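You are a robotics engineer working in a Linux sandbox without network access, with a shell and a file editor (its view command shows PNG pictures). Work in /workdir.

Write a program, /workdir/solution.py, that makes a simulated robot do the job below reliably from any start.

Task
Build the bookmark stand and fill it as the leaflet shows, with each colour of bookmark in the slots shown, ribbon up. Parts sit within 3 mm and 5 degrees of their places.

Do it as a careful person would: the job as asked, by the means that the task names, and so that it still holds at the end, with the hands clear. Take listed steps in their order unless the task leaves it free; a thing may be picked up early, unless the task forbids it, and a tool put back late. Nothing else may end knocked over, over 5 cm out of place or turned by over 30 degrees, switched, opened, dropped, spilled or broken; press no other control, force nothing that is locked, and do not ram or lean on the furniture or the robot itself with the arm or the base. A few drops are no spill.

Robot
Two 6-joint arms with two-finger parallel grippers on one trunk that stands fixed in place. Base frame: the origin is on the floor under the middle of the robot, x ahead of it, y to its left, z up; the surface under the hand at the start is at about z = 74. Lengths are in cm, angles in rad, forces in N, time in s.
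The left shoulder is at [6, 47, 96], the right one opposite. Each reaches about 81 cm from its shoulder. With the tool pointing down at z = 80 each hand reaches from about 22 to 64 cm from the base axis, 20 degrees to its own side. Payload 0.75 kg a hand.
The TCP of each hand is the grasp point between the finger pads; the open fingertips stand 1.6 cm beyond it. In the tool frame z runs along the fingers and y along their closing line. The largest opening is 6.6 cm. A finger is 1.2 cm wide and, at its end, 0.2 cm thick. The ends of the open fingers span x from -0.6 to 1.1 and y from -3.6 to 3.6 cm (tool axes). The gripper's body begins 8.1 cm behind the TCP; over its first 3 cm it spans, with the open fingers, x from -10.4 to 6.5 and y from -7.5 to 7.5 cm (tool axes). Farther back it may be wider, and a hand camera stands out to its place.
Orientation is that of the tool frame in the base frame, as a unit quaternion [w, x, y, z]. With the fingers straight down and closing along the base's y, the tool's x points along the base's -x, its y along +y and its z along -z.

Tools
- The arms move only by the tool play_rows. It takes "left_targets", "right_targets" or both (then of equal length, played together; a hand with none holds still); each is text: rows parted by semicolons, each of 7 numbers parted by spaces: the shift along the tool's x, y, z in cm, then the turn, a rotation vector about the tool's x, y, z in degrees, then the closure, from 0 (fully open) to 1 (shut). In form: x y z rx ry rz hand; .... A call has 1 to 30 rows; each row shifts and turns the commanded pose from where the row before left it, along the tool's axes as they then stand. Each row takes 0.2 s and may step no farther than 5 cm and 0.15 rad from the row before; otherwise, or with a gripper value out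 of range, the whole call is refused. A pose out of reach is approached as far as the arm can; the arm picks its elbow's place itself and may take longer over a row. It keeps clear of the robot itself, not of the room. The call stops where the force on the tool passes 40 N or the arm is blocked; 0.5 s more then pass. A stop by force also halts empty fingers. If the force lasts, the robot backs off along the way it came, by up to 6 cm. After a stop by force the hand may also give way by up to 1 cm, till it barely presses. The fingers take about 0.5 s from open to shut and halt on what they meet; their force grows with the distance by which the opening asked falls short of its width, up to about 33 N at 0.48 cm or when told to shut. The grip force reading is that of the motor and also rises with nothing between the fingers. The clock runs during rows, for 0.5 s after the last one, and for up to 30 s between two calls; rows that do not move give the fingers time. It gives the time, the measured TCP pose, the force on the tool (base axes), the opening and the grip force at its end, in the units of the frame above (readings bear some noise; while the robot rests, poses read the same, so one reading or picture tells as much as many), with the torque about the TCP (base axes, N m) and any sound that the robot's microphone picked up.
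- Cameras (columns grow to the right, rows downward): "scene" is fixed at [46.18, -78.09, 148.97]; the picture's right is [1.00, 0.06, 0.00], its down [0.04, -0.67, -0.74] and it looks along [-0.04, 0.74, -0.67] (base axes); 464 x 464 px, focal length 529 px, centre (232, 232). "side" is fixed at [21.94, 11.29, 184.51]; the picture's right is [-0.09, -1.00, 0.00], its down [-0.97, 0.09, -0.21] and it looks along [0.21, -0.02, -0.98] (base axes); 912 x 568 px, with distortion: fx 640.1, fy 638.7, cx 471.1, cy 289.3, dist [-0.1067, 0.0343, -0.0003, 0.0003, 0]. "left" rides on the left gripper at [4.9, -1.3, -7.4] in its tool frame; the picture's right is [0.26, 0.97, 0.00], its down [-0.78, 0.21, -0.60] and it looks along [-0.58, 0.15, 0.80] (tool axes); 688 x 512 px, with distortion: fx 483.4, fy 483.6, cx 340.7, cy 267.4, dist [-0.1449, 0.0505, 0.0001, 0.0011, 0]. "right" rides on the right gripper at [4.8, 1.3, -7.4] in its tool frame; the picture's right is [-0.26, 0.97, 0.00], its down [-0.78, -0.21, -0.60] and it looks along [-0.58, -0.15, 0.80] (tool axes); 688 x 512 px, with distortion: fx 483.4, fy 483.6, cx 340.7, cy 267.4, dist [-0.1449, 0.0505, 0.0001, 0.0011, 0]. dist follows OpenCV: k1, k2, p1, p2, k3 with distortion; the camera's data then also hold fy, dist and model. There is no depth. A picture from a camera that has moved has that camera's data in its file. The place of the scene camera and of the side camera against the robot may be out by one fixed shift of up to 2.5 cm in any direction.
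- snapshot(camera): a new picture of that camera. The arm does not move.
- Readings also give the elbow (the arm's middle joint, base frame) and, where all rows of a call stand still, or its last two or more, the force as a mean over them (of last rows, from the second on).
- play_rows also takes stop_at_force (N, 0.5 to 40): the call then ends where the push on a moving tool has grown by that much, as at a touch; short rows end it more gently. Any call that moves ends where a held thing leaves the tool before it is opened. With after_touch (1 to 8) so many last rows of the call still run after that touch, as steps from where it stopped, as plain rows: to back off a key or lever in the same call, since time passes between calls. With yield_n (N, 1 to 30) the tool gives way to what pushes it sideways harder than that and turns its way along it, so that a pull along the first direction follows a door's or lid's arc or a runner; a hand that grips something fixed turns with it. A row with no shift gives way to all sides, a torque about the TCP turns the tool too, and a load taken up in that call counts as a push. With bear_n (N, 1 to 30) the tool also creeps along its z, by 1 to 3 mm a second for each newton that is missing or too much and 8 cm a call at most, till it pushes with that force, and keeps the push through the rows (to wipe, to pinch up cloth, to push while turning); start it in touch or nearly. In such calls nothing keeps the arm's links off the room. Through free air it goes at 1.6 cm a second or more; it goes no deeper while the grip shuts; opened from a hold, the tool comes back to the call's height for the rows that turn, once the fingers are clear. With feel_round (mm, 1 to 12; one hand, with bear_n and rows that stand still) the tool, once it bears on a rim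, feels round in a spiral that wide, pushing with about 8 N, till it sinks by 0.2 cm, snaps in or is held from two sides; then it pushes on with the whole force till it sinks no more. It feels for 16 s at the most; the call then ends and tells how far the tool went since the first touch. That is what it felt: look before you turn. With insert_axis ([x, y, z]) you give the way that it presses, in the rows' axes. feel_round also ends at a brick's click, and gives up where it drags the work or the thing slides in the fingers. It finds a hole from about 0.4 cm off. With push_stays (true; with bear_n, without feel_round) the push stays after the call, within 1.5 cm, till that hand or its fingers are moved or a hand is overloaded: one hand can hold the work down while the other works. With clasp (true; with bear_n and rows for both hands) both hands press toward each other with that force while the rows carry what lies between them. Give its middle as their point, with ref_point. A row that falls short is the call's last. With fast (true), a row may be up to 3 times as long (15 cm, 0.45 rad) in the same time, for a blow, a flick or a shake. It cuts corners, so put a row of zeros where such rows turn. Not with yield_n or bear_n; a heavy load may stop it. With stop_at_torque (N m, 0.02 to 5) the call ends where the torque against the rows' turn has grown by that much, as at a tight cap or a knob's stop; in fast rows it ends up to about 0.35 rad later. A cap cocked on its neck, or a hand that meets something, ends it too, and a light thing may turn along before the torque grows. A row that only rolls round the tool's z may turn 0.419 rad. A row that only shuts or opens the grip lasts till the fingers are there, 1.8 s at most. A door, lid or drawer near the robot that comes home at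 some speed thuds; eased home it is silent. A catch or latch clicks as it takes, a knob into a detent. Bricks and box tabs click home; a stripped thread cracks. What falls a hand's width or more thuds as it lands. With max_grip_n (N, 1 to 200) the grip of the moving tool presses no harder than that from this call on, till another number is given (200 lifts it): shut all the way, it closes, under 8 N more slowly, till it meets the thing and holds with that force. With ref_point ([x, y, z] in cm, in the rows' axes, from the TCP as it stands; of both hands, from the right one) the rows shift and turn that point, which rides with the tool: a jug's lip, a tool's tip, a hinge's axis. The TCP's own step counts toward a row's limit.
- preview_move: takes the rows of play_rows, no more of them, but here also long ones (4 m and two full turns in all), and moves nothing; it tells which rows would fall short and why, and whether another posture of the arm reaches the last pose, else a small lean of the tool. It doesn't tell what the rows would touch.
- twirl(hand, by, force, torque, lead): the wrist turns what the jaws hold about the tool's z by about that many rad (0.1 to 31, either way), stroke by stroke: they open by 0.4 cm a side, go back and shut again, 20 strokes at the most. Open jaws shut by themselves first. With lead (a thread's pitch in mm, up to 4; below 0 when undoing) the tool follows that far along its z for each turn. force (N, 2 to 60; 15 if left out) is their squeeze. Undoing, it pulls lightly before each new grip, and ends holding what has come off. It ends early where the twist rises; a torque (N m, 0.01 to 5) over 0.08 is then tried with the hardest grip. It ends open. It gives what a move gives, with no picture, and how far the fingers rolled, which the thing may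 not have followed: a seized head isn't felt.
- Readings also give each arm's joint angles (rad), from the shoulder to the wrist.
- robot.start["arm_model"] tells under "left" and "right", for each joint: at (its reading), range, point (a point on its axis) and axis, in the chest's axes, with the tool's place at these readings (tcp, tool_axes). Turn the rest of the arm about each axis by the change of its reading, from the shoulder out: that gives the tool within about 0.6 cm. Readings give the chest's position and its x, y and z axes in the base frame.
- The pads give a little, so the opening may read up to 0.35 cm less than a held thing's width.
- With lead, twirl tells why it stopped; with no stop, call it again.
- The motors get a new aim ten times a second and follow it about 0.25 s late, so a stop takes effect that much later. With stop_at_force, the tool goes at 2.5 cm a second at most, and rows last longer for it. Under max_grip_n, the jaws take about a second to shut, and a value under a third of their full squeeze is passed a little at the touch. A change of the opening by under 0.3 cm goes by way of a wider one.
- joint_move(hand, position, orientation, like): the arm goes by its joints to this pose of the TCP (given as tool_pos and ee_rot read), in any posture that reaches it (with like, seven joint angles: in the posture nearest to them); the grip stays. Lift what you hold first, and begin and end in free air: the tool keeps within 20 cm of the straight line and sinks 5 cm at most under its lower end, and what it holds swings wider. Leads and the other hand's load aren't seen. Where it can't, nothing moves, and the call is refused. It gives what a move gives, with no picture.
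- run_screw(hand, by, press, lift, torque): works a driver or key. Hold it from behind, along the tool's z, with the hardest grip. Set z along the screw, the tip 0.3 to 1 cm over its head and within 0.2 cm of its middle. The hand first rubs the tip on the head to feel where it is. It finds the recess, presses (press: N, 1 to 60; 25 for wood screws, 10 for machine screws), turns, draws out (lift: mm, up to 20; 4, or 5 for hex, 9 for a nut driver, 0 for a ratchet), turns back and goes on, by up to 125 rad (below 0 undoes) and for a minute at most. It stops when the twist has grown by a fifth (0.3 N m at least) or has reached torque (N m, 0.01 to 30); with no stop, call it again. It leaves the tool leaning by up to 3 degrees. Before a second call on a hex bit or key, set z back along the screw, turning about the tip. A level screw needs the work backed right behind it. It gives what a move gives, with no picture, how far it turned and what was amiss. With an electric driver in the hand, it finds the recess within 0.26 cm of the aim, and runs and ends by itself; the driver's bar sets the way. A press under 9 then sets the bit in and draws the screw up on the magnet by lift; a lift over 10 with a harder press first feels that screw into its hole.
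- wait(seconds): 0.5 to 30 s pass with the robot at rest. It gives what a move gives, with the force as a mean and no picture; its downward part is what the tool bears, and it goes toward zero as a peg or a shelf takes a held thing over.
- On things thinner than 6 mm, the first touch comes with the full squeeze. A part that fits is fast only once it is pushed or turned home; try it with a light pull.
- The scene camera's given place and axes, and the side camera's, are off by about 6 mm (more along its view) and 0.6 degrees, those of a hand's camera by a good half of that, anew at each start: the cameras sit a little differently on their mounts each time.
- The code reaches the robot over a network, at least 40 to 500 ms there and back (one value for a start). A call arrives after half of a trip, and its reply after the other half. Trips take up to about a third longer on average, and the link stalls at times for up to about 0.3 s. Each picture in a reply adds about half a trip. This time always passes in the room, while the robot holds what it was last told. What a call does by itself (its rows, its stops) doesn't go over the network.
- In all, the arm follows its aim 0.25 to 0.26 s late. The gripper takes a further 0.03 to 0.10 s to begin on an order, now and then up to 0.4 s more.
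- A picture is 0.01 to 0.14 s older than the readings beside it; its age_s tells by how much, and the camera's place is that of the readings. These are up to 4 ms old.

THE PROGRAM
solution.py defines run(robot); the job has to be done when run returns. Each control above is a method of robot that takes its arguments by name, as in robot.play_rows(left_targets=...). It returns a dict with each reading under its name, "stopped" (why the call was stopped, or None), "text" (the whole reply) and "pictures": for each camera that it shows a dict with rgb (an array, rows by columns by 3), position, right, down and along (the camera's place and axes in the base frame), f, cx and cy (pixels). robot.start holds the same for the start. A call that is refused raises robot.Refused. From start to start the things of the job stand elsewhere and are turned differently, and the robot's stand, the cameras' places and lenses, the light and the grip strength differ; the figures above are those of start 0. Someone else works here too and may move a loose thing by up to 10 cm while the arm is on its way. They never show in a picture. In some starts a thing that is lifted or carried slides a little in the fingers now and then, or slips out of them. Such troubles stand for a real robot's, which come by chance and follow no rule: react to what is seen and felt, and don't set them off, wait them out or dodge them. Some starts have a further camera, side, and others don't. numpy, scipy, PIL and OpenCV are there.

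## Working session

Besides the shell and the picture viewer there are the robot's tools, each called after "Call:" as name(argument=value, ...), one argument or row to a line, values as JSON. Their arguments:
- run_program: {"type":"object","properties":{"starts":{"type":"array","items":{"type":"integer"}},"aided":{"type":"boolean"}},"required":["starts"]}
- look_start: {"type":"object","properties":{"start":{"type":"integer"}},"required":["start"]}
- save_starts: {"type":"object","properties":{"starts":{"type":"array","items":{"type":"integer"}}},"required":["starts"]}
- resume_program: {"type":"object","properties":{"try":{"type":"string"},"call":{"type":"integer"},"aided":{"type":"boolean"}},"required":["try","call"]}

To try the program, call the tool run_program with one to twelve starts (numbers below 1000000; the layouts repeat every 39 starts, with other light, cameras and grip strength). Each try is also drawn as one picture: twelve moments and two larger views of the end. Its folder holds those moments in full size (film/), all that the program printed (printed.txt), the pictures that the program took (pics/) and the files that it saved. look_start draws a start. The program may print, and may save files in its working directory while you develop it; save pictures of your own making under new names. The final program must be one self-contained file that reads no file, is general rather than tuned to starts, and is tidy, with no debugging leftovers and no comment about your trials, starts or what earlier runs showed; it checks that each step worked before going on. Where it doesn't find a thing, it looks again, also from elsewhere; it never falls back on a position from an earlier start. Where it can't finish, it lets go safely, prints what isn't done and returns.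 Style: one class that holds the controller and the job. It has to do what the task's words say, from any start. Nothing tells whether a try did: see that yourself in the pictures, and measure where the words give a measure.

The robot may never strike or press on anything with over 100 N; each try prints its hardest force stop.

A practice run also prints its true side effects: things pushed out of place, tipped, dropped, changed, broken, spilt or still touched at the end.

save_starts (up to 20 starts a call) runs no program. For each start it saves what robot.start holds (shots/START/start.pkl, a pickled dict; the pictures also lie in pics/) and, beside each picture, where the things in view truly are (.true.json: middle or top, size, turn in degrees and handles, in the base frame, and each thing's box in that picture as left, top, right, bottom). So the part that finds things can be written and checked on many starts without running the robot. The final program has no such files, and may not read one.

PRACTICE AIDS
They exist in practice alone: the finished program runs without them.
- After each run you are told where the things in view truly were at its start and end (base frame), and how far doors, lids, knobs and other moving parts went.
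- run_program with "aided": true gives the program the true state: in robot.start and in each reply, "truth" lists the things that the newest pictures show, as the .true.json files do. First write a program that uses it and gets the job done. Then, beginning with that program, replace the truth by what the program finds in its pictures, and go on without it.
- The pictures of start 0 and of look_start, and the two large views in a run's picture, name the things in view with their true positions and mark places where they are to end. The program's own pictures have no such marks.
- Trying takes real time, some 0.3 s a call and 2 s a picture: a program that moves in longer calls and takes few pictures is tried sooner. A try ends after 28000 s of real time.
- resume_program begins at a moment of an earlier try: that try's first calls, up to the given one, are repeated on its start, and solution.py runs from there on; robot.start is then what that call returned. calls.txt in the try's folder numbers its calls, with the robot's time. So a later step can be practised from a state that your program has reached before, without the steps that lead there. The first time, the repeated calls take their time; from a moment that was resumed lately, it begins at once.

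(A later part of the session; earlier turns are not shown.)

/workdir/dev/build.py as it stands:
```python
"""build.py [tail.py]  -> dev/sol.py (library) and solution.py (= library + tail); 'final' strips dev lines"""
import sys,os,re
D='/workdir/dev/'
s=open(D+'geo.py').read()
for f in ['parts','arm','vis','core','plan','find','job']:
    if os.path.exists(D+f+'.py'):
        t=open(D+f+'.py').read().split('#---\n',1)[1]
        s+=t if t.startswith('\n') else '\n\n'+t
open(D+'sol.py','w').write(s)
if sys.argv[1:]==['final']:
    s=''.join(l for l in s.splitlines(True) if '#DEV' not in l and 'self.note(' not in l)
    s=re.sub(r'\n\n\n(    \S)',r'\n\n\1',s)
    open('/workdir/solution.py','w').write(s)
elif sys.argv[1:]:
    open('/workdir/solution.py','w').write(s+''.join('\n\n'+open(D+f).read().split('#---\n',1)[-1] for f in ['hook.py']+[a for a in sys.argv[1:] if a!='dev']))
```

```bash
cd /workdir/dev; for r in 030_81 031_25 031_32 031_88 038_109 039_117 039_121; do echo "== $r $(tail -1 ../runs/${r/_/_start}/printed.txt | cut -c1-60)"; ./lg $r | grep -B2 "DROP" | cut -c1-110; done
```

```text
== 030_81 Not in place: front rail, sign, green bookmark of the front 
139 at grasp [-.02 .02 -.01 .01 -.28 -.15]
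140 width 2.33 [-.02 .02 -.01 .01 -.28 -.15]
141 DROP rail 2 [50.32 27.32 78.27 .63 -1.08 -89.77] .0 22]
== 031_25 Not in place: front rail, sign, green bookmark of the front 
170 width 2.32 [.07 -.08 .08 .22 .13 -.42]
173 TEXT ['heard: thud', 'stopped in row 13 (left hand): the held thing left the tool; the commanded pose is n
173 DROP rail 2 [36.25 20.42 89.27 -.79 6.12 -89.71] .0 chest axes: [[1.0, -.0001, -.0001], [.0001, 1.0, -.000
== 031_32 The stand is built and filled.
81 width .56 [.06 -.01 -.19 .14 .14 -.22]
84 TEXT ['stopped in row 3 (left hand): the held thing left the tool; the commanded pose is now the measured o
84 DROP side 2 [64.06 20.46 81.76 9.04 -8.15 -89.14] .0 st position: [-.0, -.01, 96.01]
--
178 width 2.32 [.01 -.07 -.04 -.07 .14 .03]
179 TEXT ['stopped in row 7 (left hand): the held thing left the tool; the commanded pose is now the measured 
179 DROP rail 2 [45.14 27.69 78.36 -8.76 9.33 -89.67] .0 st position: [-.0, -.01, 96.01]
== 031_88 The stand is built and filled.
184 width 2.31 [.04 -.05 -.01 .01 .06 .15]
185 TEXT ['stopped in row 7 (left hand): the held thing left the tool; the commanded pose is now the measured 
185 DROP rail 2 [44.5 28.26 78.39 -8.97 9.07 -88.46] .0 hest position: [-.01, .0, 96.0]
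== 038_109 The stand is built and filled.
161 width 2.36 [.01 -.07 .04 .19 -.06 -.07]
164 TEXT ['stopped in row 9 (left hand): the held thing left the tool; the commanded pose is now the measured 
164 DROP rail 2 [38.13 27.54 87.99 1.3 -2.93 -68.34] .0 chest position: [.02, .0, 96.0]
== 039_117 The stand is built and filled.
146 width 2.34 [-.03 -.07 .01 .07 .09 -.22]
147 TEXT ['stopped in row 7 (left hand): the held thing left the tool; the commanded pose is now the measured 
147 DROP rail 2 [39.14 29.88 78.08 2.92 -3.66 -49.23] .0 st position: [-.01, -.02, 96.0]
== 039_121 The stand is built and filled.
183 width 2.36 [.11 -.08 0. .04 -.02 .05]
186 TEXT ['stopped in row 8 (left hand): the held thing left the tool; the commanded pose is now the measured 
186 DROP rail 2 [34.84 27.35 86.19 .98 .29 69.21] .0 st position: [-.01, -.02, 96.0]
```

Call:
run_program(
  starts=[171,163,1007,1008,1009,1019],
  aided=true,
)

```text
start 171: the program ran to its end; ended at 1055 s after 549 calls; force stops 0; side effects: none; picture: runs/046_start171/film.png
truly, at the start (base frame, cm): bookmark stand base middle [44.1, 5.9, 74.7], turned 137.0 degrees; stepped side middle [63.8, 44.3, 80.1], turned -89.0 degrees; stepped side middle [64.1, 29.9, 80.1], turned -89.0 degrees; slotted rail middle [39.2, 40.3, 75.6], turned 126.0 degrees; slotted rail middle [50.7, 36.8, 75.9], turned -89.0 degrees; pink sign middle [55.3, 36.9, 76.8], turned -89.0 degrees; blue back board middle [59.5, 37.0, 77.6], turned -89.0 degrees; green bookmark middle [58.2, -24.9, 82.7], turned -90.0 degrees; pink bookmark middle [49.2, -30.7, 82.7], turned -90.0 degrees; yellow bookmark middle [48.8, -13.3, 82.7], turned -90.0 degrees; blue bookmark middle [57.8, -19.1, 82.7], turned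 -90.0 degrees; yellow bookmark middle [58.2, -30.7, 82.7], turned -90.0 degrees; blue bookmark middle [49.2, -24.9, 82.7], turned -90.0 degrees; green bookmark middle [49.2, -19.1, 82.7], turned -90.0 degrees; pink bookmark middle [58.2, -13.3, 82.7], turned -90.0 degrees
truly, at the end (base frame, cm): bookmark stand base middle [29.7, 3.9, 74.7], turned 91.0 degrees; stepped side middle [29.9, -7.3, 77.7], turned 1.0 degrees; stepped side middle [29.5, 15.1, 77.7], turned 1.0 degrees; slotted rail middle [33.1, 4.0, 80.5], turned -89.0 degrees; slotted rail middle [27.5, 3.9, 77.3], turned 91.0 degrees; pink sign middle [24.3, 3.8, 77.6], turned -89.0 degrees; blue back board middle [35.1, 4.1, 81.4], turned -89.0 degrees; green bookmark middle [33.2, 1.5, 87.8], turned -89.0 degrees; pink bookmark middle [27.7, 6.4, 84.6], turned -89.0 degrees; yellow bookmark middle [27.4, 1.3, 84.6], turned -89.0 degrees; blue bookmark middle [33.3, 6.6, 87.8], turned -89.0 degrees; yellow bookmark middle [33.1, 11.6, 87.8], turned -89.0 degrees; blue bookmark middle [27.9, -3.8, 84.6], turned -89.0 degrees; green bookmark middle [27.2, 11.6, 84.6], turned -89.0 degrees; pink bookmark middle [33.4, -3.7, 87.8], turned -89.0 degrees; wood parts board middle [54.5, 36.9, 75.9], turned -89.0 degrees
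The stand is built and filled.

start 163: the program ran to its end; ended at 1247 s after 690 calls; force stops 0; side effects: none; picture: runs/046_start163/film.png
truly, at the start (base frame, cm): bookmark stand base middle [48.6, 5.8, 74.7], turned -140.0 degrees; stepped side middle [63.9, 44.7, 80.1], turned -90.0 degrees; stepped side middle [63.9, 30.3, 80.1], turned -90.0 degrees; slotted rail middle [46.3, 36.4, 75.9], turned 77.0 degrees; slotted rail middle [33.3, 42.5, 75.1], turned -69.0 degrees; pink sign middle [55.3, 37.5, 76.8], turned -90.0 degrees; blue back board middle [59.5, 37.5, 77.6], turned -90.0 degrees; green bookmark middle [59.5, -26.3, 82.7], turned -83.0 degrees; pink bookmark middle [51.3, -33.2, 82.7], turned -83.0 degrees; yellow bookmark middle [48.7, -16.0, 82.7], turned -83.0 degrees; blue bookmark middle [58.4, -20.6, 82.7], turned -83.0 degrees; yellow bookmark middle [60.2, -32.1, 82.7], turned -83.0 degrees; blue bookmark middle [50.5, -27.5, 82.7], turned -83.0 degrees; green bookmark middle [49.8, -21.7, 82.7], turned -83.0 degrees; pink bookmark middle [58.0, -14.8, 82.7], turned -83.0 degrees; wood parts board middle [54.5, 37.5, 75.9], turned -90.0 degrees
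truly, at the end (base frame, cm): bookmark stand base middle [29.6, 3.9, 74.7], turned -93.0 degrees; stepped side middle [29.1, -7.2, 77.7], turned -3.0 degrees; stepped side middle [30.2, 15.2, 77.7], turned -3.0 degrees; slotted rail middle [33.1, 3.8, 80.5], turned -93.0 degrees; slotted rail middle [27.5, 4.0, 77.3], turned 87.0 degrees; pink sign middle [24.3, 4.2, 77.6], turned -93.0 degrees; blue back board middle [35.0, 3.7, 81.4], turned -93.0 degrees; green bookmark middle [32.9, 1.4, 87.8], turned -92.0 degrees; pink bookmark middle [27.4, 6.6, 84.6], turned -93.0 degrees; yellow bookmark middle [27.3, 1.4, 84.6], turned 87.0 degrees; blue bookmark middle [33.0, 6.5, 87.8], turned -93.0 degrees; yellow bookmark middle [33.5, 11.6, 87.8], turned -93.0 degrees; blue bookmark middle [27.3, -3.6, 84.6], turned -93.0 degrees; green bookmark middle [27.7, 11.7, 84.6], turned -93.0 degrees; pink bookmark middle [32.5, -3.8, 87.8], turned -93.0 degrees; wood parts board middle [54.4, 37.6, 75.9], turned -90.0 degrees
The stand is built and filled.

start 1007: the program ran to its end; ended at 1467 s after 686 calls; force stops 0; side effects: none; picture: runs/046_start1007/film.png
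truly, at the start (base frame, cm): bookmark stand base middle [51.9, -6.4, 74.7], turned -162.0 degrees; stepped side middle [63.9, 34.7, 80.1], turned -90.0 degrees; stepped side middle [63.9, 20.3, 80.1], turned -90.0 degrees; slotted rail middle [45.3, 27.5, 75.9], turned -90.0 degrees; slotted rail middle [38.0, 29.6, 75.1], turned 77.0 degrees; pink sign middle [55.3, 27.5, 76.8], turned -90.0 degrees; blue back board middle [59.5, 27.5, 77.6], turned -90.0 degrees; green bookmark middle [58.4, -38.2, 82.7], turned -89.0 degrees; pink bookmark middle [49.5, -44.2, 82.7], turned -89.0 degrees; yellow bookmark middle [48.8, -26.8, 82.7], turned -89.0 degrees; blue bookmark middle [57.9, -32.4, 82.7], turned -89.0 degrees; yellow bookmark middle [58.5, -44.0, 82.7], turned -89.0 degrees; blue bookmark middle [49.4, -38.4, 82.7], turned -89.0 degrees; green bookmark middle [49.2, -32.6, 82.7], turned -89.0 degrees; pink bookmark middle [58.1, -26.6, 82.7], turned -89.0 degrees; bookmark holder middle [53.6, -35.4, 75.6], turned -89.0 degrees
truly, at the end (base frame, cm): bookmark stand base middle [29.6, 3.5, 74.7], turned -93.0 degrees; stepped side middle [29.2, -7.7, 77.7], turned -3.0 degrees; stepped side middle [30.2, 14.7, 77.7], turned -3.0 degrees; slotted rail middle [27.5, 3.6, 77.3], turned 87.0 degrees; slotted rail middle [33.1, 3.4, 80.5], turned 87.0 degrees; pink sign middle [24.3, 3.8, 77.6], turned -93.0 degrees; blue back board middle [35.1, 3.3, 81.4], turned -93.0 degrees; green bookmark middle [32.8, 0.8, 87.8], turned 87.0 degrees; pink bookmark middle [27.8, 6.3, 84.6], turned 87.0 degrees; yellow bookmark middle [27.2, 1.1, 84.6], turned 87.0 degrees; blue bookmark middle [33.4, 5.9, 87.8], turned 87.0 degrees; yellow bookmark middle [33.6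, 11.0, 87.8], turned 87.0 degrees; blue bookmark middle [27.0, -4.1, 84.6], turned 87.0 degrees; green bookmark middle [27.6, 11.4, 84.6], turned 87.0 degrees; pink bookmark middle [32.6, -4.2, 87.8], turned 87.0 degrees; bookmark holder middle [53.7, -35.4, 75.6], turned -89.0 degrees
The stand is built and filled.

start 1008: the program ran to its end; ended at 1520 s after 712 calls; force stops 0; side effects: none; picture: runs/046_start1008/film.png
truly, at the start (base frame, cm): bookmark stand base middle [54.4, -3.2, 74.7], turned -84.0 degrees; stepped side middle [63.9, 34.7, 80.1], turned -90.0 degrees; stepped side middle [63.9, 20.3, 80.1], turned -90.0 degrees; slotted rail middle [36.8, 33.7, 75.5], turned -55.0 degrees; slotted rail middle [34.1, -2.0, 75.1], turned 85.0 degrees; pink sign middle [55.3, 27.5, 76.8], turned -90.0 degrees; blue back board middle [59.5, 27.5, 77.6], turned -90.0 degrees; green bookmark middle [59.6, -34.6, 82.7], turned -81.0 degrees; pink bookmark middle [51.6, -41.7, 82.7], turned -81.0 degrees; yellow bookmark middle [48.6, -24.6, 82.7], turned -81.0 degrees; blue bookmark middle [58.4, -28.9, 82.7], turned -81.0 degrees; yellow bookmark middle [60.5, -40.3, 82.7], turned -81.0 degrees; blue bookmark middle [50.7, -36.0, 82.7], turned -81.0 degrees; green bookmark middle [49.8, -30.3, 82.7], turned -81.0 degrees; pink bookmark middle [57.8, -23.1, 82.7], turned -81.0 degrees
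truly, at the end (base frame, cm): bookmark stand base middle [30.0, 3.9, 74.7], turned -89.0 degrees; stepped side middle [30.1, -7.3, 77.7], turned 1.0 degrees; stepped side middle [29.7, 15.1, 77.7], turned 1.0 degrees; slotted rail middle [33.3, 4.0, 80.5], turned 91.0 degrees; slotted rail middle [27.7, 3.9, 77.3], turned 91.0 degrees; pink sign middle [24.5, 3.8, 77.6], turned -89.0 degrees; blue back board middle [35.3, 4.0, 81.4], turned -89.0 degrees; green bookmark middle [33.1, 1.5, 87.8], turned -89.0 degrees; pink bookmark middle [27.5, 6.4, 84.6], turned -89.0 degrees; yellow bookmark middle [27.6, 1.3, 84.6], turned -89.0 degrees; blue bookmark middle [33.1, 6.4, 87.8], turned -89.0 degrees; yellow bookmark middle [33.2, 11.7, 87.8], turned -88.0 degrees; blue bookmark middle [27.7, -3.7, 84.6], turned -89.0 degrees; green bookmark middle [27.3, 11.6, 84.6], turned -89.0 degrees; pink bookmark middle [33.3, -3.6, 87.8], turned -89.0 degrees; bookmark holder middle [54.5, -32.5, 75.6], turned -81.0 degrees
Trouble: the rail 2 has moved.
The stand is built and filled.

start 1009: the program ran to its end; ended at 902 s after 532 calls; force stops 0; side effects: none; picture: runs/046_start1009/film.png
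truly, at the start (base frame, cm): bookmark stand base middle [41.6, -7.4, 74.7], turned 105.0 degrees; stepped side middle [58.9, 29.7, 80.1], turned -90.0 degrees; stepped side middle [58.9, 15.3, 80.1], turned -90.0 degrees; slotted rail middle [36.9, 22.5, 75.7], turned -113.0 degrees; slotted rail middle [45.7, 22.5, 75.9], turned -90.0 degrees; pink sign middle [50.3, 22.5, 76.8], turned -90.0 degrees; blue back board middle [54.5, 22.5, 77.6], turned -90.0 degrees; green bookmark middle [53.2, -39.9, 82.7], turned -90.0 degrees; pink bookmark middle [44.2, -45.7, 82.7], turned -90.0 degrees; yellow bookmark middle [43.8, -28.3, 82.7], turned -90.0 degrees; blue bookmark middle [52.8, -34.1, 82.7], turned -90.0 degrees; yellow bookmark middle [53.2, -45.7, 82.7], turned -90.0 degrees; blue bookmark middle [44.2, -39.9, 82.7], turned -90.0 degrees; green bookmark middle [44.2, -34.1, 82.7], turned -90.0 degrees; pink bookmark middle [53.2, -28.3, 82.7], turned -90.0 degrees; wood parts board middle [49.5, 22.5, 75.9], turned -90.0 degrees
truly, at the end (base frame, cm): bookmark stand base middle [29.2, 3.6, 74.7], turned 91.0 degrees; stepped side middle [29.4, -7.5, 77.7], turned 1.0 degrees; stepped side middle [29.0, 14.9, 77.7], turned 1.0 degrees; slotted rail middle [32.6, 3.7, 80.5], turned -89.0 degrees; slotted rail middle [27.0, 3.7, 77.3], turned -89.0 degrees; pink sign middle [23.8, 3.6, 77.6], turned -89.0 degrees; blue back board middle [34.6, 3.7, 81.4], turned -89.0 degrees; green bookmark middle [32.5, 1.2, 87.8], turned -89.0 degrees; pink bookmark middle [26.8, 6.2, 84.6], turned -89.0 degrees; yellow bookmark middle [27.2, 1.2, 84.6], turned -89.0 degrees; blue bookmark middle [32.4, 6.2, 87.8], turned -89.0 degrees; yellow bookmark middle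 [32.3, 11.5, 87.8], turned -89.0 degrees; blue bookmark middle [27.2, -3.9, 84.6], turned -90.0 degrees; green bookmark middle [26.8, 11.4, 84.6], turned -89.0 degrees; pink bookmark middle [32.7, -4.0, 87.8], turned -89.0 degrees; bookmark holder middle [48.5, -37.0, 75.6], turned -90.0 degrees
The stand is built and filled.

start 1019: the program ran to its end; ended at 981 s after 553 calls; force stops 0; side effects: none; picture: runs/046_start1019/film.png
truly, at the start (base frame, cm): bookmark stand base middle [44.1, -2.5, 74.7], turned -167.0 degrees; stepped side middle [63.9, 34.7, 80.1], turned -90.0 degrees; stepped side middle [63.9, 20.3, 80.1], turned -90.0 degrees; slotted rail middle [36.5, 21.7, 75.5], turned -126.0 degrees; slotted rail middle [50.7, 27.5, 75.9], turned -90.0 degrees; pink sign middle [55.3, 27.5, 76.8], turned -90.0 degrees; blue back board middle [59.5, 27.5, 77.6], turned -90.0 degrees; green bookmark middle [58.2, -34.9, 82.7], turned -90.0 degrees; pink bookmark middle [49.2, -40.7, 82.7], turned -90.0 degrees; yellow bookmark middle [48.9, -23.3, 82.7], turned -90.0 degrees; blue bookmark middle [57.9, -29.1, 82.7], turned -90.0 degrees; yellow bookmark middle [58.2, -40.7, 82.7], turned -90.0 degrees; blue bookmark middle [49.2, -34.9, 82.7], turned -90.0 degrees; green bookmark middle [49.2, -29.1, 82.7], turned -90.0 degrees; pink bookmark middle [58.2, -23.3, 82.7], turned -90.0 degrees; bookmark holder middle [53.5, -32.0, 75.6], turned -90.0 degrees
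truly, at the end (base frame, cm): bookmark stand base middle [30.1, 3.5, 74.7], turned -92.0 degrees; stepped side middle [29.8, -7.7, 77.7], turned -2.0 degrees; stepped side middle [30.5, 14.7, 77.7], turned -2.0 degrees; slotted rail middle [27.9, 3.7, 77.3], turned 88.0 degrees; slotted rail middle [33.6, 3.4, 80.5], turned 88.0 degrees; pink sign middle [24.7, 3.7, 77.6], turned -92.0 degrees; blue back board middle [35.5, 3.3, 81.4], turned -92.0 degrees; green bookmark middle [33.7, 1.0, 87.8], turned 88.0 degrees; pink bookmark middle [28.0, 6.2, 84.6], turned 87.0 degrees; yellow bookmark middle [28.0, 1.0, 84.6], turned 88.0 degrees; blue bookmark middle [33.5, 6.0, 87.8], turned 88.0 degrees; yellow bookmark middle [33.7, 11.1, 87.8], turned 88.0 degrees; blue bookmark middle [27.5, -3.9, 84.6], turned 87.0 degrees; green bookmark middle [28.0, 11.4, 84.6], turned 88.0 degrees; pink bookmark middle [33.3, -4.2, 87.8], turned 88.0 degrees; bookmark holder middle [53.5, -32.0, 75.6], turned -90.0 degrees
The stand is built and filled.
```

```bash
cd /workdir/dev; export OMP_NUM_THREADS=1; python3 build.py final; cp ../solution.py keep_final_047.py; for d in ../runs/046_*; do echo -n "${d##*start}:$(grep -c ' entry ' $d/log.txt)/$(grep -c ' leans ' $d/log.txt)/$(grep -c ' nudge ' $d/log.txt) "; done; echo; V=1 python3 d26.py 046 | head -13; awk 'length>120' ../solution.py; grep -n "note(\|truth\|DEV\|open(" ../solution.py; python3 -m pyflakes ../solution.py 2>&1 | head -3; diff keep_final_042.py ../solution.py
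```

```text
1007:18/7/21 1008:18/8/20 1009:23/3/5 1019:18/4/7 163:22/8/16 171:22/4/8 
046_1007 0.23/0.24 0.31/0.24 0.09/0.12 0.07/0.14 0.24/0.19 0.28/0.22 0.08/0.18 0.11/0.15
046_1008 0.38/0.22 0.26/0.19 0.25/0.16 0.25/0.19 0.11/0.08 0.28/0.17 0.36/0.20 0.25/0.16
046_1009 0.20/0.14 0.18/0.10 0.24/0.19 0.20/0.09 0.25/0.15 0.15/0.19 0.17/0.16 0.04/0.08
046_1019 0.24/0.22 0.08/0.04 0.18/0.14 0.23/0.20 0.08/0.10 0.10/0.13 0.33/0.21 0.08/0.03
046_163 0.10/0.18 0.14/0.23 0.07/0.14 0.28/0.21 0.26/0.06 0.26/0.19 0.22/0.06 0.16/0.15
046_171 0.19/0.20 0.25/0.18 0.15/0.17 0.26/0.20 0.14/0.15 0.26/0.20 0.11/0.07 0.17/0.16
n 6 true mean [-0.07 -0.03] sd [0.08 0.18] est mean [-0.01 -0.04  0.  ] sd [0.06 0.15 0.01]
resid mean [ 0.066 -0.017] sd [0.045 0.064] within run [0.034 0.031] between [0.032 0.058]
by slot x [0.068 0.074 0.064 0.056 0.089 0.047 0.077 0.057] 
        y [-0.021 -0.015 -0.004 -0.043 -0.004 -0.02  -0.019 -0.015]
slope [array([ 1.077, -0.066]), array([1.13 , 0.023])]
true [0.2   0.253 0.283 0.344 0.376] >.3 0.08333333333333333 >.25 0.3125 runs 0.5
est [0.164 0.196 0.22  0.234 0.24 ] >.3 0.0 >.25 0.0 runs 0.0
python3.13: No module named pyflakes
407c407
< MAT = np.array([-0.223, -0.154], np.float32)
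---
> MAT, FINGER = np.float32([(-0.223, -0.154), (0.037, -0.123)])
442c442,445
<     """Shading, chroma and the robot's dark parts; the mat's known colour gives the colour cast."""
---
>     """Shading, chroma and the robot's dark parts.
> 
>     The mat's known colour gives the colour cast. A camera's first guess at it comes from the dark fingers.
>     """
449,450c452,457
<     middle, light = (MAT, 140.0) if cast is None else (MAT + cast.tint, cast.light)
<     for radius in (0.13, 0.09, 0.05) if cast is None else (0.06, 0.04):
---
>     if cast:
>         middle, light, radii = MAT + cast.tint, cast.light, (0.06, 0.04)
>     else:
>         darkest = chroma[soft[..., 1] <= np.percentile(soft[..., 1], 25)]
>         middle, light, radii = MAT + np.median(darkest, 0) - FINGER, 140.0, (0.11, 0.08, 0.05)
>     for radius in radii:
899,900c906,907
<         def promise(name):
<             return sum(seen[member][0] for member in self.family(name) if member in seen) / (3 + blur(name))
---
>         def outline(name):
>             return sum(seen[member][0] for member in self.family(name) if member in seen)
903c910
<             name = max(seen, key=promise)
---
>             name = max(seen, key=lambda name: outline(name) / (3 + blur(name)))
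914c921,922
<                     self.correct(name, view.camera, fit.pose, fit.information, JITTER)
---
>                     buried = outline(name) > 12 * seen[name][0]  # what little shows lies in its load's shadow
>                     self.correct(name, view.camera, fit.pose, fit.information, ROUGH if buried else JITTER)
1556d1563
<         slack = 4 * self.play_in_grip(arm.grasp)
1575c1582
<                     self.sees(self.look(hand), name, slack)
---
>                     self.look(hand)
1597c1604
<             self.loosen(name, slack)
---
>             self.loosen(name, 4 * self.play_in_grip(arm.grasp))
1599c1606
<             self.sees(self.look(hand), name, slack)
---
>             self.look(hand)
1602c1609
<             self.sees(self.look(hand), name, slack)
---
>             self.look(hand)
1619,1620c1626,1627
<                     lean = untwist(inv(step.pose) @ self.relative(step.part, "base")) * (0, 0, 0, 1, 0, 0)
<                     self.add(step.part, "base", step.pose @ twist(lean * (step.part in BOOKMARKS)), SEATED)
---
>                     tilt = self.tilt_of(step) if step.part in BOOKMARKS else np.eye(4)
>                     self.add(step.part, "base", step.pose @ tilt, SEATED)
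1670a1678,1681
>     def tilt_of(self, step):
>         """The turn about its lower edge by which a step's part is off its place."""
>         return twist(untwist(inv(step.pose) @ self.relative(step.part, "base")) * (0, 0, 0, 1, 0, 0))
> 
1711a1723,1724
>         self.nodes[name].pose = self.nodes[name].pose @ inv(self.tilt_of(step))
>         self.loosen(name, SWAY)
1714c1727
<         """Looks at the stand from both ends and checks that every part is still in its place."""
---
>         """Looks at the stand from both ends, and from more angles if a part seems amiss; notes what is in place."""
1716,1726c1729,1743
<         heading, verdicts = yaw_of(self.where("base")) + 90, {step.part: [] for step in self.steps}
<         for hand, aside in (("left", -55), ("right", 55)):
<             self.grip(hand, WIDEST)
<             view = self.look_at(hand, points, 34, heading + aside, 40)
<             for name in verdicts.keys() & (view.fits if view else ()):
<                 if view.fits[name].amount > 30:
<                     verdicts[name].append(self.sees(view, name, SETTLING))
<         if not self.known("base"):
<             raise Trouble("the stand has moved")
<         for step in self.steps:
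<             step.done = any(verdicts[step.part] or [True]) and self.sits(step)
---
>         heading = yaw_of(self.where("base")) + 90
>         verdicts = {step.part: [] for step in self.steps if step.kind != "side"}  # the sides are all but hidden
>         for aside in (55, 35, 70):
>             for hand, way in zip(HANDS, (-1, 1)):
>                 self.grip(hand, WIDEST)
>                 view = self.look_at(hand, points, 34, heading + way * aside, 40)
>                 for name in verdicts.keys() & (view.fits if view else ()):
>                     if view.fits[name].amount > 30:
>                         verdicts[name].append(self.sees(view, name, SETTLING))
>             if not self.known("base"):
>                 raise Trouble("the stand has moved")
>             for step in self.steps:
>                 step.done = any(verdicts.get(step.part) or [True]) and self.sits(step)
>             if all(step.done for step in self.steps):
>                 return
```

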